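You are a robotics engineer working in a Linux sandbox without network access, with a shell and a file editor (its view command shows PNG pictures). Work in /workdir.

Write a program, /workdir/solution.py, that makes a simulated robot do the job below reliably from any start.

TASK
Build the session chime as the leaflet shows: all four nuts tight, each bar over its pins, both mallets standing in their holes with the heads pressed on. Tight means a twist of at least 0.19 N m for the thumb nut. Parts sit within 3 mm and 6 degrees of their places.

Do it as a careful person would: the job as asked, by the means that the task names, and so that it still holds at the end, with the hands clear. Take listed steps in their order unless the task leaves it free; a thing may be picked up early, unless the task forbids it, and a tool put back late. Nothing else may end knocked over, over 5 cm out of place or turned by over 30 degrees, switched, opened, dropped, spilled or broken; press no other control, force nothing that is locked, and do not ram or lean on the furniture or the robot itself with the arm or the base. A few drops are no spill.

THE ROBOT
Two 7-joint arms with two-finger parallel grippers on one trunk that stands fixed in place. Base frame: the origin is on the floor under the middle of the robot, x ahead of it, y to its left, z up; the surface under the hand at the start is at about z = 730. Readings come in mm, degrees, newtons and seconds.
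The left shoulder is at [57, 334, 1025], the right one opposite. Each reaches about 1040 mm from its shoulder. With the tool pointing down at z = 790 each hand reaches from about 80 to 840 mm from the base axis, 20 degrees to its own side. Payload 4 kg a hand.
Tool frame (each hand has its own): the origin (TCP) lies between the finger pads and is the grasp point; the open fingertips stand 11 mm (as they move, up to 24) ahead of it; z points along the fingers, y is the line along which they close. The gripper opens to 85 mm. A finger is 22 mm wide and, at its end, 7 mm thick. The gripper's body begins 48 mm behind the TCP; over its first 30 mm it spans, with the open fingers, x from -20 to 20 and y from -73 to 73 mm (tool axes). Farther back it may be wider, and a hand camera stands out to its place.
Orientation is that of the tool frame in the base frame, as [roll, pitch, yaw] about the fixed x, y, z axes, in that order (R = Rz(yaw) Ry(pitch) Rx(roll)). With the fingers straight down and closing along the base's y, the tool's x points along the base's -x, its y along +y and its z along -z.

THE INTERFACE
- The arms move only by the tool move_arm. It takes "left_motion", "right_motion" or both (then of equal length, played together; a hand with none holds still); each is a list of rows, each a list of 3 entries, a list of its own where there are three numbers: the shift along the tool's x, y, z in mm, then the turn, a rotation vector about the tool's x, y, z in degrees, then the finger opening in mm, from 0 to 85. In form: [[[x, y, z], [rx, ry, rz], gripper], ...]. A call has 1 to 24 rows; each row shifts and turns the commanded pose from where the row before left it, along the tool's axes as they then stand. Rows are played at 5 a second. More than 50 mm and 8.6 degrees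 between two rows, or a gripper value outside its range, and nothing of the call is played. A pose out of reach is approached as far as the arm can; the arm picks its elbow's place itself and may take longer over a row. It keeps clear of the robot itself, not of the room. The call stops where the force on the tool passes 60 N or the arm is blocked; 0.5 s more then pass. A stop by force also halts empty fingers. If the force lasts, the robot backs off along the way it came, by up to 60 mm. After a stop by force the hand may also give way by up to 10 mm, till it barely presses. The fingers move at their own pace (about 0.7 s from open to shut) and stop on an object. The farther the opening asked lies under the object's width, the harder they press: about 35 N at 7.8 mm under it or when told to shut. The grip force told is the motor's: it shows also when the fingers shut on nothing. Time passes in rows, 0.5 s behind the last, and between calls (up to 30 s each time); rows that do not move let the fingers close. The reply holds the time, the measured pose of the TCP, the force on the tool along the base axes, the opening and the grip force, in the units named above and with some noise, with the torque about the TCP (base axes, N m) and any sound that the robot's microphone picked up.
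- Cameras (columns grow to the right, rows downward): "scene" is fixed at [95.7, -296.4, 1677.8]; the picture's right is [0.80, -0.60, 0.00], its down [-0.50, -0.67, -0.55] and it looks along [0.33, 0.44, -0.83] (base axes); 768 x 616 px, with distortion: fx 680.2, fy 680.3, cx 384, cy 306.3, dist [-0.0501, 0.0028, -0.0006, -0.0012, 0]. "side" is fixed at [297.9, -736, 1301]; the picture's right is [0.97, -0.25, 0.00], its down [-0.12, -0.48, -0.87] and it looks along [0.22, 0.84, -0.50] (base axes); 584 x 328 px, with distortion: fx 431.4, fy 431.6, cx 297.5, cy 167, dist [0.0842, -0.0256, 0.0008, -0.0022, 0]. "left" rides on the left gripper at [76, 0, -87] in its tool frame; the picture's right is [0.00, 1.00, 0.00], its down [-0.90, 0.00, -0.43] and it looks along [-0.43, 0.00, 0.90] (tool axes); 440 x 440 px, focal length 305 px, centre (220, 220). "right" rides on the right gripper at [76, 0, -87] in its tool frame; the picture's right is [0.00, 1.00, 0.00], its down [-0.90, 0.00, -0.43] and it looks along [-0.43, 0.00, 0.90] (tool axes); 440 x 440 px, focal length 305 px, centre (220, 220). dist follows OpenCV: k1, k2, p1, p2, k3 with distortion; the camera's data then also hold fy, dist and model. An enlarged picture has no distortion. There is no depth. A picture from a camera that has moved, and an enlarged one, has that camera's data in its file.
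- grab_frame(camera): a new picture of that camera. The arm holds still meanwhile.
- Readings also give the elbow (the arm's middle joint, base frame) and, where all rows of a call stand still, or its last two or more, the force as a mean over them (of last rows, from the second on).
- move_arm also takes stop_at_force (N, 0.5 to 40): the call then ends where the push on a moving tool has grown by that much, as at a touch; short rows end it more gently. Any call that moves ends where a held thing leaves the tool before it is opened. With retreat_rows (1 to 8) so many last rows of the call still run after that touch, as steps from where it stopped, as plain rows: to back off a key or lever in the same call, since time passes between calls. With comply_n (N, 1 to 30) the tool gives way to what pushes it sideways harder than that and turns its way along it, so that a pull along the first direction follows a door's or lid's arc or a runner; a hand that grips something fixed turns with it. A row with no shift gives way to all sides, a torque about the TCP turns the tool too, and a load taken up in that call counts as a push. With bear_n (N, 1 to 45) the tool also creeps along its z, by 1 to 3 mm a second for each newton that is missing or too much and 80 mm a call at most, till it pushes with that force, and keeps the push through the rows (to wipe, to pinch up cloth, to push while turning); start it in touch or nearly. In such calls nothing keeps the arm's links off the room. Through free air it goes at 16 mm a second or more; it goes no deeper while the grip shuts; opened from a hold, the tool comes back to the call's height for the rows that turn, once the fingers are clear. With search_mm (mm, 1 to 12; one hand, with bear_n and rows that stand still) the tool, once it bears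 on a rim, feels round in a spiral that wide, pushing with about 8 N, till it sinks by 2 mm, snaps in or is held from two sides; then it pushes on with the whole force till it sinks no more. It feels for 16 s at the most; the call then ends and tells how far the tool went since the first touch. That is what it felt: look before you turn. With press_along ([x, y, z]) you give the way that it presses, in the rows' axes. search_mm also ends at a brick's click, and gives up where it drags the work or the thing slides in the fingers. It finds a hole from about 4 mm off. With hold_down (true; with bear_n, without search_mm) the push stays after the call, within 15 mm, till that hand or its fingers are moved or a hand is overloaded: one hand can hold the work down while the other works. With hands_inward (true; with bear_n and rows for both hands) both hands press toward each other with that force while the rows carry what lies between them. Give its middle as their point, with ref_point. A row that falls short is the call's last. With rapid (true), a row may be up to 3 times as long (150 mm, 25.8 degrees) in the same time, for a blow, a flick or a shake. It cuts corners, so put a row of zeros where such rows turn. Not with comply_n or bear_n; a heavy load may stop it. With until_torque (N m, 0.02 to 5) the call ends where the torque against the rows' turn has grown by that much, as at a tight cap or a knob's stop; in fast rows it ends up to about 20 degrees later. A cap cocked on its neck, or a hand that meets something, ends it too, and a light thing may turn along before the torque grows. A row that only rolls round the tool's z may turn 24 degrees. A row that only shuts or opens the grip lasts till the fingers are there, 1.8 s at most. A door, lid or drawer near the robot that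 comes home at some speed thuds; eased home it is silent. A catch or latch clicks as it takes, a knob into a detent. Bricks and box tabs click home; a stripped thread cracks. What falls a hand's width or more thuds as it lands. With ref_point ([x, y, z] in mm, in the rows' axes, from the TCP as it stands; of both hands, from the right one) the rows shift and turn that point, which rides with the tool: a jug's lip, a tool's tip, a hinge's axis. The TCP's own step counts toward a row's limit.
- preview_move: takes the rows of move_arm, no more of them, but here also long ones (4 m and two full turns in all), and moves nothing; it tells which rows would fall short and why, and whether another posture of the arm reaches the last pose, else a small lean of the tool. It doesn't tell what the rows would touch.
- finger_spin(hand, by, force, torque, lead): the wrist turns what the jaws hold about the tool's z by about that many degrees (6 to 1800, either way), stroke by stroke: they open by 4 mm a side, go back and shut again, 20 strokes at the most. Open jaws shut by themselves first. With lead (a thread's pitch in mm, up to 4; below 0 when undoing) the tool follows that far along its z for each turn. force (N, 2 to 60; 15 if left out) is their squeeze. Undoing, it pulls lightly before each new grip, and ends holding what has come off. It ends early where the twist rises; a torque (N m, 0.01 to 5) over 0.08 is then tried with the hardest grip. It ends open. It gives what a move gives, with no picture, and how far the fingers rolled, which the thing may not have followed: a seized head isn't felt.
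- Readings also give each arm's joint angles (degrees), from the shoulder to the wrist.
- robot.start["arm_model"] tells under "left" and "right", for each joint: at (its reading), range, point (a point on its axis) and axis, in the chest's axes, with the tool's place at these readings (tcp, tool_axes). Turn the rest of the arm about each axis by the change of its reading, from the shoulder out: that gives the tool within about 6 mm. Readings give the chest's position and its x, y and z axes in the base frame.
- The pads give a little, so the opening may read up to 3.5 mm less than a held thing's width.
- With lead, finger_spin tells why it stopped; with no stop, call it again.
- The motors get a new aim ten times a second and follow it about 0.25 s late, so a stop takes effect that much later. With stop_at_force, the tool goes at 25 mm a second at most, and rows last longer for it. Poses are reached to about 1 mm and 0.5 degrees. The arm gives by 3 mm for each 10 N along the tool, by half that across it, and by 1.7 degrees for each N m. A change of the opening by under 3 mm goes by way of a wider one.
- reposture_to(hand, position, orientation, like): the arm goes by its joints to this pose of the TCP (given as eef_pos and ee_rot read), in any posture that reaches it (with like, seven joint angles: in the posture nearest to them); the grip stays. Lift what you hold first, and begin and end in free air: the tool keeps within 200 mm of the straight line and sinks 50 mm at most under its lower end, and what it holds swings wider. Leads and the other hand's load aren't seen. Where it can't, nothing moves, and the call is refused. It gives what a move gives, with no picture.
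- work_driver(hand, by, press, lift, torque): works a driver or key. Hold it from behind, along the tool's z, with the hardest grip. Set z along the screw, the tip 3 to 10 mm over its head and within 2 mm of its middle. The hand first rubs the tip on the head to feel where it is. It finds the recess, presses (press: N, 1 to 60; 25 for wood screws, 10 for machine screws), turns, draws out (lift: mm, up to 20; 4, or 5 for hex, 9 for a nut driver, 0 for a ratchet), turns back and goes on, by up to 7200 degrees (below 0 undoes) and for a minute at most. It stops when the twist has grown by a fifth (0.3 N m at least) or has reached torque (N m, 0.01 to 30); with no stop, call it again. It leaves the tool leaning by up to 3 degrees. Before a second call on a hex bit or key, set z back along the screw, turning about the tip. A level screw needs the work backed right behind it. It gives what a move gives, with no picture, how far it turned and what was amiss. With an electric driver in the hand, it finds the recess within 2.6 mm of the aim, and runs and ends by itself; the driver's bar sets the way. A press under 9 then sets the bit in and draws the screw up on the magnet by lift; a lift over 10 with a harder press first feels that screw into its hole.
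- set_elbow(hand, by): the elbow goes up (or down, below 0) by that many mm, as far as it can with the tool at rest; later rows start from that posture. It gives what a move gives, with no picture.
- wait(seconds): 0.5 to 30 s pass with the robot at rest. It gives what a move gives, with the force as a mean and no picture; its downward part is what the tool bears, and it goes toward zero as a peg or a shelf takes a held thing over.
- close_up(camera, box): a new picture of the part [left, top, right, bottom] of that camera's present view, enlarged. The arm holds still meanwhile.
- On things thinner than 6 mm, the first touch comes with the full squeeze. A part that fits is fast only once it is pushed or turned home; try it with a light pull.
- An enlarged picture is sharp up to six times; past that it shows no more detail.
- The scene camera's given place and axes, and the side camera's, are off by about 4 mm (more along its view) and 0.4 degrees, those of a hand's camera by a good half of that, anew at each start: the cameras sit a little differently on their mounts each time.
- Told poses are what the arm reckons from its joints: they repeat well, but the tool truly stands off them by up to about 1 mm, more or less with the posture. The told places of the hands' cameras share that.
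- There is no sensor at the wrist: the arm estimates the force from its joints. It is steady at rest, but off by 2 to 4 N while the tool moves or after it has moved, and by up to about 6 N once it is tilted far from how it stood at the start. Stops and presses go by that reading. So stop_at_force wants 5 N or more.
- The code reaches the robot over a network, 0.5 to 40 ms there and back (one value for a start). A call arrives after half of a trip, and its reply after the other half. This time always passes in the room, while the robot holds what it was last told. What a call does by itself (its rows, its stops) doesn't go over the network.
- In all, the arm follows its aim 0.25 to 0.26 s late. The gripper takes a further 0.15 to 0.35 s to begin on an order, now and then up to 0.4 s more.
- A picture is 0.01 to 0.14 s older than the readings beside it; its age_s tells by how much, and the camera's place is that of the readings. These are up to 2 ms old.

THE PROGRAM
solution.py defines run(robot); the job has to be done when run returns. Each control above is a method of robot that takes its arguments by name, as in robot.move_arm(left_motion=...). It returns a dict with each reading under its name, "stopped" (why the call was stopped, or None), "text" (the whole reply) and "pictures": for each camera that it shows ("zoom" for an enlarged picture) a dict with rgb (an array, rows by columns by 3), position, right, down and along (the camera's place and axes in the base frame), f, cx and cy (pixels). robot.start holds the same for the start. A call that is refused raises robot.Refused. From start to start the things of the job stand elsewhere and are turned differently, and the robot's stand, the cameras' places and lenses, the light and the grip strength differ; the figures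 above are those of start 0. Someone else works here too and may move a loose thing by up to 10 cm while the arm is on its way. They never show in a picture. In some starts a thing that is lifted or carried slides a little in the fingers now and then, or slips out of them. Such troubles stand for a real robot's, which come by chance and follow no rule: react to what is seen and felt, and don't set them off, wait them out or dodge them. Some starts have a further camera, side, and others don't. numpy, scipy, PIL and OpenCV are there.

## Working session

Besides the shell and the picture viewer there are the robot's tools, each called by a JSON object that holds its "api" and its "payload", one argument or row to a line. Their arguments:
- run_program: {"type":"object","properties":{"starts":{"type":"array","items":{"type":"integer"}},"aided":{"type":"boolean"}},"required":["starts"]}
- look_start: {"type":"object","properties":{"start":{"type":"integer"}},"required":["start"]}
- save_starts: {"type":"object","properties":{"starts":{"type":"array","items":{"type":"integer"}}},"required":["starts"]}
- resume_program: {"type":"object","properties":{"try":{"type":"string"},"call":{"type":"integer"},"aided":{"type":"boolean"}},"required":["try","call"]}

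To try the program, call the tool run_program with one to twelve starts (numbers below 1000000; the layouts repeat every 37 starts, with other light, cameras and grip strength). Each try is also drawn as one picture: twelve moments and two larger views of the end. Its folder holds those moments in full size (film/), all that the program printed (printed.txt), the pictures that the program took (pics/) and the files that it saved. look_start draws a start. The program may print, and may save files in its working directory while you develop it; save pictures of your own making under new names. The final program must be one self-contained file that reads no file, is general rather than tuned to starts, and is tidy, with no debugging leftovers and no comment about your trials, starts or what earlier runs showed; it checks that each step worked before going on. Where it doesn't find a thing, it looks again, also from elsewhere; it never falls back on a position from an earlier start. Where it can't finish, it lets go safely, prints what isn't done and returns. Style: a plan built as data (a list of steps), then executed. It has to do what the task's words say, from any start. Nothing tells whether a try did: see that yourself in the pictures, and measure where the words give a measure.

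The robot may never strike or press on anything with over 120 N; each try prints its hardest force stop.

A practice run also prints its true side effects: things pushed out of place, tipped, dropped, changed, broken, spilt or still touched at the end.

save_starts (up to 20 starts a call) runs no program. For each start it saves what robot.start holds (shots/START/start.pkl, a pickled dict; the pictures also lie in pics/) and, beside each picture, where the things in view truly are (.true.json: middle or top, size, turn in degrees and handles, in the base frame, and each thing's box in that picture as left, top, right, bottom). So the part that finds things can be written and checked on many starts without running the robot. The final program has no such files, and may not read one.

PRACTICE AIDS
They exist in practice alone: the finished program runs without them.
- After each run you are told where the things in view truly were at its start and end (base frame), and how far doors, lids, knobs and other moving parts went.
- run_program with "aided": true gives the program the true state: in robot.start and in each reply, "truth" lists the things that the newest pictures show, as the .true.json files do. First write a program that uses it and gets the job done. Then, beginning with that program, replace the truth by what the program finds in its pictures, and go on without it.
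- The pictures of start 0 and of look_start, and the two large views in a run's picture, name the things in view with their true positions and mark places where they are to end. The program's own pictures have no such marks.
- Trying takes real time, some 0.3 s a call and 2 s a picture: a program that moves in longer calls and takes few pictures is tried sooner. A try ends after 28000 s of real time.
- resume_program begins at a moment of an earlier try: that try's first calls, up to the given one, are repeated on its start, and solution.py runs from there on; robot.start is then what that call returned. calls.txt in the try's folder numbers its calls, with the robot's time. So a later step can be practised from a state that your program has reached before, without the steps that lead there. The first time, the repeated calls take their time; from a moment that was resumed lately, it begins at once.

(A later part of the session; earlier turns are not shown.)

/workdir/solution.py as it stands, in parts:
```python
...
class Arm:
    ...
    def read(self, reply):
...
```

```bash
cd /workdir; sed -n 400,780p src/f_job.py
```

```text
        self.restock(step.kind)
        grip = self.choose_grip(step)
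        if grip is None:
            self.pull_nearer(step.kind)
            raise Trouble(f"the {step.kind.name} had to be pulled into reach")
        self.pick_up(grip)

    def restock(self, kind):
        """Looks for the parts that were lost, and for one of this kind if none is known."""
        while self.missing:
            lost, point = self.missing.pop()
            self.last_seen[lost] = point
            self.search(lost, point)
        if all(part.kind is not kind for part in self.loose):
            self.search(kind, self.last_seen.get(kind, self.box.pose[:3, 3]))

    # Choosing

    def goal_for(self, load, step):
        """The pose in which the load can be put on its seat as it is held, or None; and the cost."""
        slant = angle_between(load.held[:3, 2], -UP)
        # A nut has to spin about the tool's axis, and the camera has to see the foot of a stick.
        awkward = {NUT: slant > 3 or np.hypot(*load.held[:2, 3]) > 1.8, STICK: slant > STICK_SLANT + 8}.get(step.kind)
        if load.kind is not step.kind or awkward:
            return None, np.inf
        return placing(load.arm, step.kind, load.held, self.box.pose @ step.seat, step.hover, self.obstacles(load.arm))

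    def detour(self, grip, crowded):
        """The cost of putting the part down again: righted, nearer to upright, or merely where it is easier to get at."""
        kind, ways = grip.kind, layings(grip.kind, grip.held, 4)
        if not ways:
            return np.inf
        tilt = ways[0][0]
        if kind is STICK:
            return 150 if tilt > 45 else np.inf
        if tilt < kind.rights or tilt < ON_ITS_SIDE < grip.part.tilt - 15:
            return 45 + tilt
        return 200 if crowded or tilt > 150 else np.inf

    def choose_grip(self, step):
        goal = apply(self.box.pose, step.seat[:3, 3])
        parts = [part for part in self.loose if part.kind is step.kind]
        options = [(cost + 0.02 * np.linalg.norm(part.middle - goal) - 100 * part.strayed, (arm, part, *way))
                   for part in parts for arm in self.arms for cost, *way in approaches(arm, part, heading(self.box.pose[:, 0]))]
        obstacles = functools.lru_cache(None)(self.obstacles)
        crowded = [part for part in parts if part.strayed and gap(part.solid, self.solids(part), 60) < 50]

        def extra_cost(option, bound):
            grip = Grip(*option)
            cost = grip.cost()
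            if cost < bound:
                cost += crowding(room(grip.tool, grip.opening, obstacles(grip.arm, grip.part)))
            if cost < bound:
                load = Load(grip.arm, grip.kind, grip.held, grip.tool @ grip.held)
                cost += min(self.goal_for(load, step)[1], self.detour(grip, grip.part in crowded))
            return cost

        option, cost = cheapest(options, extra_cost)
        if option is None:
            return None
        grip = Grip(*option)
        log("GRIP", step.title, grip.arm.name, show(grip.part.pose), "cost %.0f tilt %.0f roll %.0f skew %.0f bite %.1f off %.0f shy %.1f of %d left %.0f" % (cost, angle_between(grip.tool[:3, 2], -UP), grip.roll, grip.skew, grip.bite, option[3], option[4], len(options), [*layings(grip.kind, grip.held, 4), [-1]][0][0]))
        return grip

    # Picking up

    def sight(self, arm, part, reach):
        """Measures a loose part from close by."""
        view = arm.look(apply(part.pose, part.kind.corners), reach + 5)
        dump(view, "sight", (part.kind.name, part.pose))
        pose, share = match([view], part, reach, 1.0, self.solids(part))
        log("sight %.2f" % share, show(inv(part.pose) @ pose))
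        if share < part.kind.sure * (0.7 if part.strayed else 1):
            raise Trouble(f"the {part.kind.name} is not where it was")
        part.pose = pose

    def pull_nearer(self, kind):
        """Drags a part that cannot be gripped where it lies a little way."""
        parts = [part for part in self.loose if part.kind is kind]
        options = [(cost, (arm, part, *way)) for part in parts if part.strayed or part.on_table
                   for arm in self.arms for cost, *way in pullings(arm, part)]
        obstacles, prospects = functools.lru_cache(None)(self.obstacles), {}

        def extra_cost(option, bound):
            arm, part, _, first, last, after = option
            cost = posture_cost(arm, shifted(first, LIFT * UP)) / 3
            others, moved = obstacles(arm, part), Part(kind, after, strayed=True)
            between = shifted(after, (part.middle - moved.middle) / 2)
            now, midway, spare = [gap(posed(shifted(pose, 3 * UP), kind.solid), others, 50) for pose in (part.pose, between, after)]
            if min(spare, midway + 4) < min(2, now - 1):
                return np.inf
            cost += 0.3 * (50 - spare) + 40 * sum(np.abs(after - pose).max() < 15 and after[:3, 0] @ pose[:3, 0] > 0.98
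                                                  for pose in self.pulled_from)
            if cost < bound:
                poses = [shifted(first, LIFT * UP), first, *arm.path(first, last, 25), shifted(last, LIFT * UP)]
                cost += crowding(min(room(pose, 0, others, (0,)) for pose in poses), 0.5)
            if cost < bound:
                key = (arm, *np.round(moved.middle / 12), round(heading(after[:, 0]) / 8))
                if key not in prospects:
                    prospects[key] = grippable(arm, moved, others)
                cost += 0 if prospects[key] else 45
            return cost

        option, _ = cheapest(options, extra_cost)
        if option is None:
            # What cannot be reached may have been seen wrongly, so it is looked for anew.
            self.loose = [part for part in self.loose if part not in parts]
            self.ghosts += [part.middle for part in parts]
            raise Trouble(f"no {kind.name} can be reached")
        arm, part, hooked, first, last, after = option
        log("PULL", kind.name, arm.name, show(part.pose), "tilt %.0f" % angle_between(first[:3, 2], -UP), first[:3, 3].round(), last[:3, 3].round(), hooked, show(after))
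        self.travel(arm, shifted(first, LIFT * UP), 0)
        self.loose.remove(part)
        self.pulled_from.append(part.pose)
        self.missing.append((kind, after[:3, 3]))
        arm.settle(shifted(first, 6 * UP), [(0, 0, 20)], 1.5)
        touched = arm.feel((first[2, 3] - arm.position[2] - (0 if hooked else 11)) * UP, step=1.5)
        # A hook has to come down freely behind the part, pressing fingertips have to meet its top.
        if touched != hooked:
            pressed = (arm.position[2] - first[2, 3] - 1.5) * touched * UP
            arm.play([shifted(pose, pressed) for pose in [first, first, *arm.path(first, last, 4), last]], stop_at_force=30)
        arm.go(shifted(arm.aim, LIFT * UP), step=10)

    def pick_up(self, grip):
        arm, part, kind = grip.arm, grip.part, grip.kind
        self.travel(arm, backed(grip.tool, kind.depth + LOOK_OVER), grip.opening)
        try:
            self.grasp(grip)
        except Trouble:
            self.load = None
            self.missing.append((part.kind, part.middle))
            arm.setbacks.append(grip.tool)
            arm.grip(grip.opening)
            arm.go(backed(arm.aim, kind.depth + 14))
            raise
        finally:
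            self.loose.remove(part)
        arm.go(shifted(arm.aim, (LIFT - 12) * UP), step=12)
        self.measure_load(slide=6 + 0.3 * grip.skew)

    def grasp(self, grip):
        """Closes in on the part under the hand camera's eye, grips it and lifts it free."""
        arm, part, kind = grip.arm, grip.part, grip.kind
        self.sight(arm, part, 8)
        standoff = kind.depth + 14
        arm.go(backed(part.pose @ grip.relative, standoff), step=20)
        self.sight(arm, part, 3)
        tool = part.pose @ grip.relative
        arm.settle(backed(tool, standoff), [(0, 0, 20)], 0.45 if kind is NUT else 0.9)
        arm.close_in(tool)
        self.sight(arm, part, 2)
        origin = part.pose @ grip.relative @ grip.held
        self.load = Load(arm, kind, inv(arm.pose) @ origin, origin)
        arm.grip(0)
        if not self.load.in_hand():
            raise Trouble("the fingers did not close on the part")
        if arm.feel(12 * UP, 20, step=4):
            raise Trouble("the part did not come up")

    def measure_load(self, also=(), slide=5.0):
        """Finds how the part lies in the hand now; the picture also shows the given points."""
        load = self.load
        if not load.in_hand():
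            raise Trouble("the part slipped out")
        view = load.arm.look(np.vstack([apply(load.pose, load.kind.corners), *also]), 12)
        dump(view, "held", (load.kind.name, load.held))
        # The part can slide and swivel between the pads, and roll flat against them.
        pads = view.tool @ frame((0, 0, fingertip(load.kind.grip) - load.kind.band / 2))
        roll = math.degrees(math.asin(load.held[1, 2]))
        for spans, step, loose in (((slide, 1, 3, 0, 4, 1.4), 1.0, (0.5 + slide / 10, 0.5, 0.6, 0.8, 0.7, 0.6)),
                                   ((24, 0, 12, 0, 24, 8), 2.5, (8, 0.7, 5, 2, 8, 3))):
            fits = []
            for turn in np.linspace(0, -roll, 1 + int(abs(roll) / 2.5)):
                attitude = frame(R=rot((turn, 0, 0))) @ inv(pads) @ view.tool @ load.held
                pose, share = fit([view], turned(load.kind.edges, attitude), pads, spans, step, loose)
                fits.append((inv(view.tool) @ pose @ attitude, share - 0.004 * abs(turn)))
            held, share = max(fits, key=lambda fit: fit[1])
            log("held %.2f" % share, show(inv(pads) @ view.tool @ held @ inv(load.held) @ inv(view.tool) @ pads), "H", show(held)[0])
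            if share > load.kind.sure:
                load.held = held
                return view
        raise Trouble("cannot tell how the part lies in the hand")

    # Putting down

    def let_go(self):
        arm, kind = self.load.arm, self.load.kind
        self.load = None
        arm.grip(kind.release)
        if kind is not kind.base:
            # The upper finger tips the part over as the hand draws off level.
            arm.go(shifted(arm.aim, -18 * unit(arm.aim[:3, 2] * (1, 1, 0))), step=3)
        arm.go(backed(arm.aim, kind.depth + 8), step=8)
        arm.go(backed(arm.aim, LOOK_OVER - 8), opening=45)

    def put_back(self):
        load = self.load
        if load and load.in_hand():
            over = shifted(load.origin @ inv(load.held), LIFT * UP)
            self.travel(load.arm, over)
            load.arm.settle(over, apply(load.held, load.kind.mouths))
            load.arm.feel(-(LIFT + 4) * UP, 6)
            self.let_go()

    def set_down(self, step):
        """Puts the load on a bare spot from which it can be taken to its seat with a better grip."""
        load, kind = self.load, self.load.kind
        arm, obstacles = load.arm, self.obstacles(load.arm)
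        above = lambda point, height, yaw=0: frame(point + height * UP, tool_rotation(yaw))
        goal = apply(self.box.pose, step.seat[:3, 3])
        hold = frame(R=rot((0, STICK_SLANT * (kind is STICK), 0))) @ inv(frame((0, 0, fingertip(kind.grip) - kind.depth), tool_rotation(0)))
        takers = [other for other in self.arms
                  if placing(other, kind, hold, self.box.pose @ step.seat, step.hover, obstacles)[0] is not None]
        takers = takers or [self.nearest_arm(goal)]
        spots = self.bare[(np.round(self.bare[:, :2] / CELL) % 12 == 0).all(1)] * (1, 1, 0)
        spots = spots[(spots[:, 0] > 310) & (np.abs(spots[:, 1]) < 400)]
        costs = [np.linalg.norm((spot - arm.position)[:2]) + 0.3 * np.linalg.norm((spot - goal)[:2])
                 + 400 * (np.linalg.norm((spot - load.origin[:3, 3])[:2]) < 60)
                 + 600 * (kind is not STICK and all(not handy(other, spot) for other in takers)) for spot in spots]
        turns = [(50 * rank + abs(turn), flat(0, 0, 0, yaw_and_tilt(arm.pose[:3, :3])[0] + turn) @ laid)
                 for rank, (_, laid) in enumerate(layings(kind, load.held, 5) or layings(kind, load.held, 15)) for turn in range(-180, 180, 20)]
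        options = [(cost + more, shifted(laid, spot)) for cost, spot in zip(costs, spots) for more, laid in turns]

        def extra_cost(tool, bound):
            if not within_range(arm, tool, shifted(tool, LIFT * UP), backed(tool, kind.depth + LOOK_OVER)):
                return np.inf
            part = Part(kind, tool @ load.held)
            spare = gap(part.solid, obstacles, 70)
            if spare < 14 or apply(part.pose, kind.corners)[:, 0].min() < 260 or room(tool, kind.release, obstacles) < 4:
                return np.inf
            regrips = [gap(posed(above(part.middle, 20, heading(part.pose[:, 0]) + turn), hand_solid(45)), obstacles, 12)
                       for turn in (0, 180)]
            cost = 4 * posture_cost(arm, tool) + 15 * max(0, (32 if part.tilt < 17 else 60) - spare) + 15 * (24 - sum(regrips))
            if cost < bound and (kind is STICK or kind in BARS and part.tilt > 150):
                cost += min(1000, 5 * min(end_grip_cost(other, part, obstacles) for other in takers))
            return cost

        tool, _ = cheapest(options, extra_cost)
        if tool is None:
            raise Trouble("no free spot on the table")
        log("SET DOWN", show(tool @ load.held), "left %.0f" % Part(kind, tool @ load.held).tilt, "tool %.0f" % angle_between(tool[:3, 2], -UP))
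        self.travel(arm, shifted(tool, 22 * UP))
        arm.feel(-26 * UP, 6)
        if not load.in_hand():
            raise Trouble("the part slipped out")
        part = Part(kind, load.pose)
        if part.tilt < 17:
            self.loose.append(Part(kind.base, flat(*part.middle[:2], TABLE + kind.base.height, heading(load.pose[:, 0]))))
        else:
            self.missing.append((kind.base, part.middle))
        self.let_go()

    def seat_now(self, step, view):
        """The seat's pose as this picture shows it."""
        hidden = posed(self.load.pose, step.kind.solid)
        if step.kind is not HEAD:
            return self.box_in(view, hidden) @ step.seat
        foot = self.box.pose @ step.seat @ frame((0, 0, TENON - HEAD_HEIGHT - STICK_LENGTH + HOLE_DEPTH))
        standing = frame((0, 0, STICK_LENGTH - HOLE_DEPTH))
        pose, share = fit([view], turned(stick_edges, standing), foot, (2, 2, 0, 2, 2, 0), 0.8, (1, 1, 0.25, 1.2, 1.2, 0),
                          np.vstack([hidden, self.box.solid]))
        log("stick %.2f" % share, show(inv(foot) @ pose), "top", show(inv(foot @ standing) @ pose @ standing)[0])
        if share < STICK.sure:
            raise BoxMoved("the stick is not where it was")
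        return frame(apply(pose @ standing, (0, 0, -TENON)) + HEAD_HEIGHT * UP, self.box.pose[:3, :3])

    def place(self, step):
        load, kind = self.load, step.kind
        arm = load.arm
        goal = self.goal_for(load, step)[0]
        turn = inv(self.box.pose @ step.seat) @ goal
        self.travel(arm, shifted(goal @ inv(load.held), step.hover * UP))
        while load.probes:
            place = apply(goal, corners((-20, 20), (-20, 20), (-kind.height - (45 if kind is HEAD else 0),)))
            view = self.measure_load([place])
            goal = self.seat_now(step, view) @ turn
            if self.goal_for(load, step)[0] is None:
                raise Trouble("the part has slid too far in the fingers")
            along, across, yaw = load.probes.pop(0)
            tool = goal @ flat(along, across, 0, yaw) @ inv(load.held)
            arm.settle(shifted(tool, (step.entry + 3) * UP), apply(load.held, kind.mouths))
            if self.insert(step, tool):
                break
            arm.go(shifted(arm.aim, (tool[2, 3] + step.hover - arm.aim[2, 3]) * UP), step=8)
        else:
            load.probes = PROBES[:]
            raise Trouble("the part does not go onto its seat")
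        if kind is NUT:
            self.tighten(arm)
        home = kind is not HEAD or self.press(arm, 14) or self.press(arm, 18)
        self.fitted[step.title] = kind, inv(self.box.pose) @ goal if kind is HEAD else step.seat
        self.let_go()
        if not home:
            self.press_on_top(arm, goal)

    def insert(self, step, tool):
        """Lowers the part till it rests; True if it went in."""
        arm, kind = self.load.arm, step.kind
        rest = {NUT: step.entry - 2, HEAD: step.entry - 6}.get(kind, 0.0)
        arm.sounds, self.box_fresh = "", False
        arm.feel((tool[2, 3] + rest - 5 - arm.aim[2, 3]) * UP, step=1.2 if kind in (NUT, HEAD) else 2.0)
        if not self.load.in_hand():
            raise Trouble("the part slipped out")
        left = arm.position[2] - tool[2, 3] - rest
        log("INSERT left %.1f" % left, (arm.position - tool[:3, 3])[:2].round(2))
        return left < (1.5 if kind is NUT else 3.0)

    def press(self, arm, force, depth=8.0):
        """Pushes a head down its stick; True if it has snapped on. The arm itself gives way as well."""
        distance = depth + 0.7 * force
        arm.feel(-distance * UP, force, step=distance / 20)
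        log("PRESS", force, arm.sounds)
        return "snap" in arm.sounds

    def press_on_top(self, arm, head):
        """Pushes the head home with the tips of the shut fingers."""
        R = arm.aim[:3, :3]
        arm.go(frame(head[:3, 3] + 14 * UP - lowest_tip(R), R), opening=0, step=10)
        self.press(arm, 28, 16)
        arm.go(backed(arm.aim, LOOK_OVER), opening=45)

    def tighten(self, arm):
        """Runs the nut down till the twist shows it tight; one that binds early is taken off again."""
        turned, stops = 0.0, 0
        for squeeze, torque in [(20, NUT_TORQUE)] * 2 + [(60, NUT_TORQUE)] * 2 + [(60, LEAST_TORQUE)] * 3:
            arm.call("finger_spin", by=900, force=squeeze, torque=torque, lead=NUT_PITCH)
            turned, stops = turned + abs(arm.reply["fingers rolled"]), stops + bool(arm.stopped)
            log("SPIN", turned, arm.stopped)
            if arm.stopped and turned > 0.85 * NUT_TURN:
                return
            if stops == 3:
                break
        if stops < 3:
            note("The twist did not rise as the nut was turned.")
            return
        for _ in range(3):
            arm.call("finger_spin", by=-900, force=30, lead=-NUT_PITCH)
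            if self.load.in_hand():
                break
        arm.grip(0)
        arm.feel(12 * UP, 6)
        raise Trouble("the nut binds on its stud")

    # Checking

    def seated(self, title, views):
        """Whether the pictures show the step's part in its place."""
        kind, seat = self.fitted[title]
        goal = self.box.pose @ seat
        pose, share = fit(views, kind.edges, goal, (3, 3, 3 if kind.round else 0, 0, 0, 0), 1.0,
                          (2, 2, 2, 1.5, 1.5, 0 if kind.round else 1), self.solids())
        off = (inv(goal) @ pose)[:3, 3]
        log("PLACED", title, len(views), "%.2f" % share, show(inv(goal) @ pose))
        return share > kind.sure and np.hypot(*off[:2]) < (4 if kind is HEAD else 3) and off[2] < (6 if kind is STICK else 3)

    def inspect(self, step):
        """Checks that the part sits in its place, from more sides if the first look leaves a doubt."""
        goal = self.box.pose @ step.seat
        points = apply(goal, step.kind.corners)
        arm = min(self.arms, key=lambda arm: np.linalg.norm(arm.position - goal[:3, 3]))
        view = arm.look(points, 10)
        dump(view, "placed", (step.kind.name, goal))
        if self.seated(step.title, [view]):
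            return
        self.find_box_again(arm)
        if not self.seated(step.title, self.look_round(arm, goal[:3, 3], 190, (-90, 0, 90), points)):
            del self.fitted[step.title]
            self.missing.append((step.kind, goal[:3, 3]))
            raise Trouble("the part does not sit in its place")


def run(robot):
    robot = Counted(robot)
    builder = Builder(robot)
    if builder.get_ready():
        undone = list(itertools.dropwhile(builder.carry_out, make_plan(builder.box.pose)))
        note("Not done: " + ", ".join(step.title for step in undone) if undone else "The chime is built.")
    else:
        note("Not done: the whole chime, as its box was not found.")
    builder.withdraw()
    finish(builder)
```

```bash
cd /workdir; cat src/e_plan.py
```

```text
# ---------------------------------------------------------------- grips

TILTS = (5, 9, 13, 17, 22, 28, 34, 40, 46, 52, 58)
TWIST_LIMIT, LIFT, LOOK_OVER, ON_ITS_SIDE, STICK_SLANT = 140.0, 30.0, 60.0, 103.0, 35.0


@functools.lru_cache(None)
def hand_solid(opening):
    """The fingertips (the first two blocks), and a little oversize the gripper, camera and wrist."""
    tip, half, knuckle = fingertip(opening), opening / 2, 67 + 0.11 * opening
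    fingers = [block(xs, side * (half + vec(0, thickness)), tip - vec(*zs))
               for xs, thickness, zs in (((-11, 11), 7, (0, 9)), ((-11, 11), 14, (9, 38)), ((-16, 16), 33, (35, 56)))
               for side in (-1, 1)]
    return np.vstack(fingers + [block((-21, 21), (-knuckle, knuckle), (-90, min(tip - 54, -42))),
                                block((-42, 42), (-45, 45), (-250, -96)), block((-59, -28), (-24, 24), (-128, -82)),
                                block((40, 104), (-23, 23), (-134, -78)), block((36, 90), (-49, 49), (-180, -138)),
                                block((-54, 54), (-54, 54), (-365, -250))])


class Grip:
    """A way to take hold of a part: held is the part's pose in the tool's frame once it is gripped.

    offset: how far along it from the usual place. shy: the share of the usual depth by which the fingertips stay back.
    """

    def __init__(self, arm, part, R, offset, shy):
        self.arm, self.part, kind, pose = arm, part, part.kind, part.pose
        if abs(R[:, 1] @ pose[:3, 2]) > 0.7:
            kind, pose = kind.sideways, pose @ flat(0, 0, 0, 180 * (R[:, 2] @ pose[:3, 1] > 0)) @ kind.long_edge
        jaws = R[:, 1] @ pose[:3, :3]
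        turn = wrap(heading(jaws) - 90, 180)
        self.kind, self.skew, self.roll = kind, 0.0 if kind.round else abs(turn), math.degrees(math.asin(abs(jaws[2])))
        spare = 18 if kind.round and not shy else 9 if self.skew < 1 else 16
        self.opening = round((kind.grip + 14 * math.sin(math.radians(self.skew))) / math.cos(math.radians(self.skew)) + spare)
        # Closing turns a part that lies askew till it is flat against the pads.
        slide = offset * (-UP if kind.round else vec(1, 0, 0))
        grasped = pose @ flat(*slide, turn)
        tip, asides = fingertip(kind.grip), vec(0, -3, 3, -6, 6, -8, 8, -10, 10, -12, 12)
        places = (apply(grasped, (0, 0, -kind.waist)) + ((1 - shy) * (kind.depth - kind.waist) - tip) * R[:, 2]
                  + np.outer(asides, R[:, 0]))
        lowest = places[:, 2] + (block_corners(hand_solid(kind.grip)[:2]) @ R[2]).min()
        places += np.outer(np.maximum(part.floor + 1.2 - lowest, 0) / R[2, 2], R[:, 2])
        flanks = (apply(grasped, kind.flanks) - places[:, None]) @ R
        covered = (np.abs(flanks[..., 0]) < 11) & (flanks[..., 2] < tip + 0.01)
        bites = covered.reshape(len(places), 2, -1).mean(2).min(1) * kind.band
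        best = np.argmax(np.minimum(bites, 8) - 0.15 * np.abs(asides))
        self.bite, self.tool = bites[best], frame(places[best], R)
        self.held = inv(self.tool) @ grasped @ frame(-slide)
        self.relative = inv(part.pose) @ self.tool

    def cost(self):
        """What speaks against the grip, apart from its tilt and its surroundings."""
        lifted, looking = shifted(self.tool, LIFT * UP), backed(self.tool, self.kind.depth + LOOK_OVER)
        least = 3.6 if self.kind in BARS and self.part.on_table else 2.8
        if self.bite < least or self.skew > 25 or not within_range(self.arm, self.tool, lifted, looking):
            return np.inf
        return 1.5 * self.roll + 0.4 * self.skew + 3 * max(0, 5 - self.bite) + posture_cost(self.arm, self.tool)


def posture_cost(arm, tool):
    """What speaks against a pose: that the arm is near a limit, or that it has had a setback at one like it."""
    posture = arm.posture(tool)
    likeness = sum(math.exp(-(np.linalg.norm(off[:3, 3]) / 100) ** 2 - (3 - np.trace(off[:3, :3])) / 0.12)
                   for off in (inv(tool) @ setback for setback in arm.setbacks))
    return (0.12 * max(0, abs(posture.twist) - 45) + 0.25 * max(0, posture.stretch - ARM_SPAN + 25)
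            + 0.2 * max(0, abs(posture.elbow[1]) - ELBOW_ROOM + 60) + 0.03 * max(0, -arm.side * tool[1, 3])
            + 0.5 * max(0, posture.bend - MOST_BENT + 10) + 0.2 * max(0, 40 - posture.leeway) + 30 * likeness)


def within_range(arm, *tools):
    return all(arm.reaches(tool) for tool in tools) and abs(arm.twist(tools[0])) < TWIST_LIMIT


def handy(arm, spot):
    """Whether the arm can take a thing from anywhere near the spot with its fingers straight down."""
    azimuth = arm.azimuth(spot)
    return all(arm.reaches(frame((*(spot + out * direction(azimuth))[:2], TABLE + height), tool_rotation(azimuth)))
               for out in (-25, 25) for height in (20, 100))


def approaches(arm, part, slot):
    """The tool's rotations and offsets along the part that are worth trying, each with a first cost.

    slot: the heading of the box's slot, into which a small part may have fallen.
    """
    kind, azimuth = part.kind, arm.azimuth(part.middle)
    line = part.pose[:3, 2 if kind.round else 0]
    ways = [azimuth + aside for aside in range(0, 360, 20)]
    if abs(line[2]) < 0.97:
        ways += [heading(line), heading(-line)]
    level_jaws = [tool_rotation(toward, lean(toward, tilt)) for toward in ways for tilt in TILTS]
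    rotations = []
    for z in [-UP] + [R[:, 2] for R in level_jaws]:
        y = unit(np.cross(z, unit(line * (0, 0, 1)) if abs(line[2]) > 0.997 else line))
        rotations += [np.column_stack([np.cross(y, z) * side, y * side, z]) for side in (-1, 1) if y.any()]
    if abs(line[2]) > 0.997:
        rotations += [tool_rotation(yaw) for yaw in (*(azimuth + np.arange(-135, 136, 15)), slot - 90, slot + 90)]
        rotations += [R @ rot((0, 0, turn)) for R in level_jaws if kind.round for turn in range(-160, 180, 20) if turn]
    if kind in BARS and part.on_table:
        rotations += [R @ rot((0, 0, skew)) for R in rotations for skew in (-22, -11, 11, 22)]
        rotations += [R for R in level_jaws if abs(R[:, 1] @ line) < 0.43]
    offsets = (0,) if kind.round else (0, -35, 35, -70, 70) if kind is RAIL else (0, -12, 12, -26, 26)
    if kind in BARS and part.strayed:
        offsets += tuple(kind.length * vec(-0.3, 0.3, -0.41, 0.41))
    shies, options = (0, 0.5, 0.8) if part.strayed else (0,), []
    for R in rotations:
        upright = abs(R[:, 1] @ part.pose[:3, 2])
        sideways = not kind.round and upright > 0.93
        if (sideways or upright < (0.5 if part.strayed and not kind.round else 0.36)) and arm.reaches(frame(part.middle, R), -25 - offsets[-1]):
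            places = PIN_PITCH * vec(-0.5, 0.5, -1.5, 1.5) if sideways and kind is RAIL else offsets
            if kind is STICK and abs(R[:, 2] @ line) < 0.6 and part.tilt > 45:
                places = (0, 30, 65, 100)
            options += [(0.5 * angle_between(R[:, 2], -UP) + abs(offset) * (0.15 if kind is RAIL else 0.3) + 15 * shy, R, offset, shy)
                        for offset in places for shy in shies]
    return options


def pullings(arm, part):
    """Ways to move a part over the table with the shut fingertips. Each is a cost, whether they hook it,
    the tool's first and last pose, and the pose in which it leaves the part.

    Fingertips that press on top of the part shift it. Hooked beside one end of a bar, they turn it too.
    """
    kind, azimuth, hand = part.kind, arm.azimuth(part.middle), hand_solid(0)
    far = np.clip((np.linalg.norm((np.abs(part.middle) - np.abs(arm.shoulder))[:2]) - 650) / 150, 0.1, 1)
    awkward = lambda pose: far * (pose[:3, 3] @ direction(azimuth)
                                  + (kind in BARS) * max(25, abs(wrap(heading(pose[:, 0]) - azimuth, 180))))
    line = heading(part.pose[:, 2 if kind.round else 0])
    ways = [direction(way) for way in (*range(round(azimuth), round(azimuth) + 360, 45), line, line + 180)]
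    moves = [(share * kind.length, False, way) for share in ([0] if kind.round else (0, -0.41, -0.2, 0.2, 0.41)) for way in ways]
    if kind in BARS and abs(part.pose[2, 2]) > 0.95:
        moves += [(share * kind.length, True, direction(line + way)) for share in (-0.33, 0.33) for way in (60, 90, 120, -60, -90, -120)]
    for (offset, hooked, way), aside, tilt in itertools.product(moves, (0, -10, 10, -20, 20, -30, 30, -45, 45, -70, 70), (0, *TILTS)):
        toward, spot = azimuth + aside, part.middle + offset * part.pose[:3, 0]
        first = touching(vec(*spot[:2], TABLE + 1.5 if hooked else part.heights.max()), toward, tilt)
        if not arm.reaches(first, -30 * hooked):
            continue
        while hooked and gap(posed(first, hand), part.solid) < 5:
            first = shifted(first, -3 * way)
        if within_range(arm, first, shifted(first, LIFT * UP)) and gap(posed(first, hand), part.solid[1:]) > 1:
            for length in (65, 35):
                last = touching(first[:3, 3] + lowest_tip(first[:3, :3]) + length * way, toward, tilt * (1 + length / 430 * way @ direction(toward)))
                after = pushed(part, offset, (length - 7) * way) if hooked else shifted(part.pose, length * way)
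                if within_range(arm, last, shifted(last, LIFT * UP)):
                    yield 0.3 * tilt + 0.2 * abs(aside) + awkward(after) - awkward(part.pose), hooked, first, last, after


def pushed(bar, offset, push):
    """The pose in which a fingertip leaves a bar that it has pushed at that offset from its middle."""
    spread = (0.4 * bar.kind.length) ** 2
    travel = push @ bar.pose[:3, 1] / (spread + offset ** 2)
    return bar.pose @ flat(0, travel * spread, 0, math.degrees(travel * offset))


def touching(point, toward, tilt):
    """The tool's pose that sets the lowest edge of the shut fingertips on the point."""
    R = tool_rotation(toward, lean(toward, tilt))
    return frame(point - lowest_tip(R), R)


def lowest_tip(R):
    """The lowest point of the shut fingers, from the TCP."""
    tips = block_corners(posed(frame(R=R), hand_solid(0)[:2])).reshape(-1, 3)
    return tips[tips[:, 2] < tips[:, 2].min() + 0.5].mean(0)


def layings(kind, held, drop):
    """Ways to put the held part on the table, at the origin: the tilt that it is left with, and the tool's pose.

    The best comes first. A long part on its side is held level. The part is then turned toward upright,
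    if that is enough to right it or to lay it on its side. It is let go no higher than the drop.
    """
    level = tool_rotation(0)
    line = level @ held[:3, 2 if kind.round else 0]
    lying = kind is not kind.base or kind is STICK and abs(line[2]) < 0.7
    level = rot(swing(line, line * (1, 1, 0)) * lying) @ level
    up = level @ held[:3, :3] @ kind.up
    aims = [(up, 180)] if lying and kind is STICK else [(UP, kind.rights), (UP, ON_ITS_SIDE * kind.round), (-UP, 181)]
    for way, most in aims:
        turn, ways = swing(up, way), []
        for angle in [*np.arange(min(np.linalg.norm(turn), 70), 0, -3), 0]:
            tool = frame(R=rot(angle * unit(turn)) @ level)
            part = Part(kind, tool @ held)
            hand = block_corners(posed(tool, hand_solid(kind.release)))[..., 2].min(1)
            floor = min(part.heights.min(), hand[:2].min())
            clear = part.heights.min() - floor < drop and hand[2:].min() - floor > 3 and hand[4:].min() - floor > 8
            if clear and part.tilt < most:
                ways.append((part.tilt, shifted(tool, vec(*-part.middle[:2], TABLE - floor))))
        if ways:
            return ways[:9:2]
    return []


def room(tool, opening, obstacles, standoffs=(0, 25, 60)):
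    """The hand's least distance from the obstacles on its way in along its axis."""
    hand = hand_solid(opening)
    return min(min(gap(posed(backed(tool, standoff), hand), obstacles, 10) for standoff in standoffs),
               gap(posed(tool, hand[4:]), TABLE_TOP, 10))


def cheapest(options, extra_cost):
    """The option with the least cost, and that cost. The extra part of it is worked out only as far as it can matter."""
    best, least = None, np.inf
    for cost, option in sorted(options, key=lambda pair: pair[0]):
        if cost >= least:
            break
        total = cost + extra_cost(option, least - cost)
        if total < least:
            best, least = option, total
    return best, least


def crowding(distance, least=0.3):
    return np.inf if distance < least else 1.5 * max(0, 8 - distance)


def grippable(arm, part, obstacles):
    grips = (Grip(arm, part, *way) for _, *way in approaches(arm, part, 0))
    return any(grip.cost() < np.inf and room(grip.tool, grip.opening, obstacles) > 1.5 for grip in grips)


def end_grip_cost(arm, part, obstacles):
    """What speaks against taking a lying stick or bar by its end, with the hand leaning far over along it."""
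    ends = [part.pose[:3, 2]] if part.kind.round else [part.pose[:3, 0], -part.pose[:3, 0]]
    grips = [Grip(arm, part, tool_rotation(heading(-end), lean(heading(-end), TILTS[-1])), 0, 0) for end in ends]
    return min([posture_cost(arm, grip.tool) + 3 * crowding(room(backed(grip.tool, 6), 50, obstacles)) for grip in grips
                if all(within_range(arm, shifted(grip.tool, 15 * direction(way)), backed(grip.tool, 110)) for way in (0, 120, 240))]
               + [np.inf])


def placing(arm, kind, held, goal, rise, obstacles):
    """The best of the part's equivalent poses at the goal for this hold, and its cost."""
    options = []
    for turn in range(0, 360, 15 if kind.round else 180):
        pose = goal @ flat(0, 0, 0, turn)
        tool = pose @ inv(held)
        if within_range(arm, tool, shifted(tool, rise * UP), backed(tool, kind.depth + LOOK_OVER)):
            options.append((posture_cost(arm, tool) + 0.01 * abs(arm.twist(tool)), pose))
    return cheapest(options, lambda pose, _: 0.5 * crowding(room(pose @ inv(held), kind.grip + 5, obstacles), -1))


def aimed(arm, point, distance, yaw, tilt):
    """The tool's pose that shows the point a little above the middle of the hand camera's picture."""
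    R = tool_rotation(yaw, tilt)
    camera = frame(R=R) @ arm.told_mount
    return frame(point - distance * camera[:3, :3] @ unit(vec(0, -0.17, 1)) - camera[:3, 3], R)


def raised(arm, tool, height):
    """The pose at that height, shifted and leant as far as the arm's range asks."""
    tool = frame((*tool[:2, 3], max(height, tool[2, 3])), tool[:3, :3])
    for _ in range(60):
        posture, azimuth = arm.posture(tool), arm.azimuth(apply(tool, (0, 0, -WRIST_TO_TCP)))
        if posture.bend > MOST_BENT:
            tool = frame(tool[:3, 3], rot(lean(azimuth, 2)) @ tool[:3, :3])
        elif posture.stretch > ARM_SPAN or posture.cramped():
            tool = shifted(tool, (-5 if posture.stretch > ARM_SPAN else 5) * direction(azimuth))
        elif posture.leeway < 0:
            tool = shifted(tool, 5 * direction(45 * arm.side))
        else:
            break
    return tool


def safe_way(arm, goal, leaving, solid, obstacles):
    """Goals that lead up, across and down to the goal, as low as clears the obstacles; and by how much.

    The hand has the first of the two shapes on the way up, and the second from there on.
    """
    start, best = arm.aim, (None, -np.inf)
    clearance = lambda poses, shape, enough: min(gap(posed(pose, shape), obstacles, enough) for pose in poses)
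    for rise in (0, 15, 30, 50, 75, 105, 140, 180, 230):
        height = max(start[2, 3], goal[2, 3]) + rise
        up, over = raised(arm, start, height), raised(arm, goal, height)
        ends = min(clearance(arm.path(start, up, 20), leaving, 6), clearance(arm.path(over, goal, 20), solid, 6))
        middle = vec(470, np.clip((up[1, 3] + over[1, 3]) / 2, -250, 250), height)
        for turning in ([], [frame(middle, tool_rotation(yaw_and_tilt(end[:3, :3])[0])) for end in (up, over)]):
            goals = [up] + turning + [over]
            across = [up] + [pose for a, b in zip(goals, goals[1:]) for pose in arm.path(a, b, 20)]
            if not all(arm.posture(pose).passable() for pose in across[1:]):
                continue
            margin = min(clearance(across, solid, 16), 16 + 4 * min(ends - 2, 0))
            if margin >= 16:
                return goals + [goal], margin
            if margin > best[1] + 1:
                best = goals + [goal], margin
    return best
```

```bash
cd /workdir; sleep 120; cat /tmp/t51s.txt; cat /tmp/t63.txt; cat src/x_right.py
```

```text
5 stick [ 656. -252.] yaw 190 t90 r c64 t5 | set t4 left 90 m16 | l c-37 t52 | place t38 m16 7s
16 stick [ 602. -298.] yaw 107 t90 r c61 t5 | set t1 left 90 m16 | l c-52 t52 | place t38 m16 7s
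11 stick [ 344. -151.] yaw 158 t90 r c61 t5 | set t2 left 90 m16 | l c-47 t52 | place t38 m16 8s
18 stick [ 587. -352.] yaw 214 t90 r c56 t0 | set t0 left 90 m16 | l c-47 t52 | place t38 m16 9s
13 stick [677. 179.] yaw 295 t90 l c54 t0 | set t0 left 90 m16 | r c-37 t52 | place t38 m16 9s
18 stick [ 533. -233.] yaw 64 t90 l c-46 t52 | place t38 m16 3s
6 stick [ 626. -248.] yaw 348 t90 r c55 t0 | set t0 left 90 m16 | l c-47 t52 | place t39 m16 6s
15 stick [ 676. -176.] yaw 26 t90 r c56 t0 | set t0 left 90 m16 | l c-42 t52 | place t39 m16 7s
5 stick [ 698. -231.] yaw 87 t90 l c-38 t52 | place t38 m16 3s
9 stick [ 496. -157.] yaw 86 t90 r c86 t0 | set t0 left 90 m-15 | l c-51 t52 | place t38 m16 10s
0 stick [ 502. -172.] yaw 48 t90 l c-33 t52 | place t38 m16 4s
19 stick [ 447. -274.] yaw 307 t90 r c60 t5 | set t4 left 90 m16 | l c-42 t52 | place t38 m16 7s
('026_start14', 711, 'mallet stick 2') [ 568. -303.  750.] tilt 104 gap -3 clutter 99 1407
    ['r c56 t5', 'set t9 left 90 m16', 'l c-48 t52', 'place t38 m16'] 8s

import random, copy
def note(*a): log('NOTE',*a)
def only(name):
    f=getattr(Builder,name)
    def g(self,*a):
        fr=[p for p in self.loose if getattr(p,'frozen',0)];ks=[p.kind for p in fr]
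        for p in fr: p.kind=copy.copy(p.kind)
        try: return f(self,*a)
        finally:
            for p,k in zip(fr,ks): p.kind=k
    setattr(Builder,name,g)
for n in ('choose_grip','pull_nearer','restock'): only(n)
class Ready(Exception): pass
def _place(self,step): raise Ready
Builder.place=_place
TRIES=7
def ready(b,step):
    try: return b.carry_out(step)
    except Ready: return True
def drop(b,step,rnd):
    L=b.load;arm=L.arm;goal=apply(b.box.pose,step.seat[:3,3])
    for _ in range(200):
        p=L.pose[:3,3];p=p+rnd.random()**2*(goal-p)+vec(rnd.gauss(0,25),rnd.gauss(0,25),0)
        tilt=rnd.choice(TILT)*direction(rnd.uniform(0,360))
        yaw=yaw_and_tilt(arm.pose[:3,:3])[0]+rnd.uniform(-30,30)
        t=frame((*p[:2],TABLE+rnd.uniform(75,110)+L.kind.height),tool_rotation(yaw,tilt))
        if p[0]>340 and within_range(arm,t) and gap(posed(t,np.vstack([hand_solid(45),posed(L.held,L.kind.solid)])),np.vstack([b.obstacles(arm),TABLE_TOP]))>16: break
    else: t=shifted(arm.aim,40*UP)
    try: b.travel(arm,t)
    except Trouble as e: note('drop travel',e)
    arm.opening=arm.width+14;arm.play([arm.aim]*3)
    log("DROP",L.kind.name,show(L.pose)[0],'tilt %.0f'%Part(L.kind,L.pose).tilt)
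    b.missing.append((step.kind,L.pose[:3,3]));b.load=None
def run(robot):
    robot = Counted(robot)
    b = Builder(robot)
    rnd=random.Random(int(b.arms[0].position.sum()*10)+SEED)
    b.get_ready(); out=[]
    plan=make_plan(b.box.pose)
    for name,count in JOBS:
        step=rnd.choice([s for s in plan if name in s.kind.name and 'pink' not in s.kind.name])
        for p in b.loose: p.frozen=0
        log("STEP",step.title)
        ok=ready(b,step)
        for p in b.loose: p.frozen=1
        for i in range(count):
            if not ok: break
            drop(b,step,rnd);ok=ready(b,step)
            log("RESULT",name,ok);out.append(name[0]+'+-'[not ok])
        b.missing=[]
        try:
            if b.load: b.set_down(step) if step.kind is not STICK else b.put_back()
        except Trouble as e:
            note(e)
            if b.load: break
        b.missing=[]
    print(*out)
    b.withdraw()
    finish(b)
SEED=2
TILT=(0,25,45)
JOBS=[('nut',4),('bar',2),('head',2),('rail',2),('bar',1),('stick',1)]
```

```bash
cd /workdir; cp -r src src_v7; ./mk x_fast; python3 -c "import ast;ast.parse(open('solution.py').read())"
```

```text
(no output)
```

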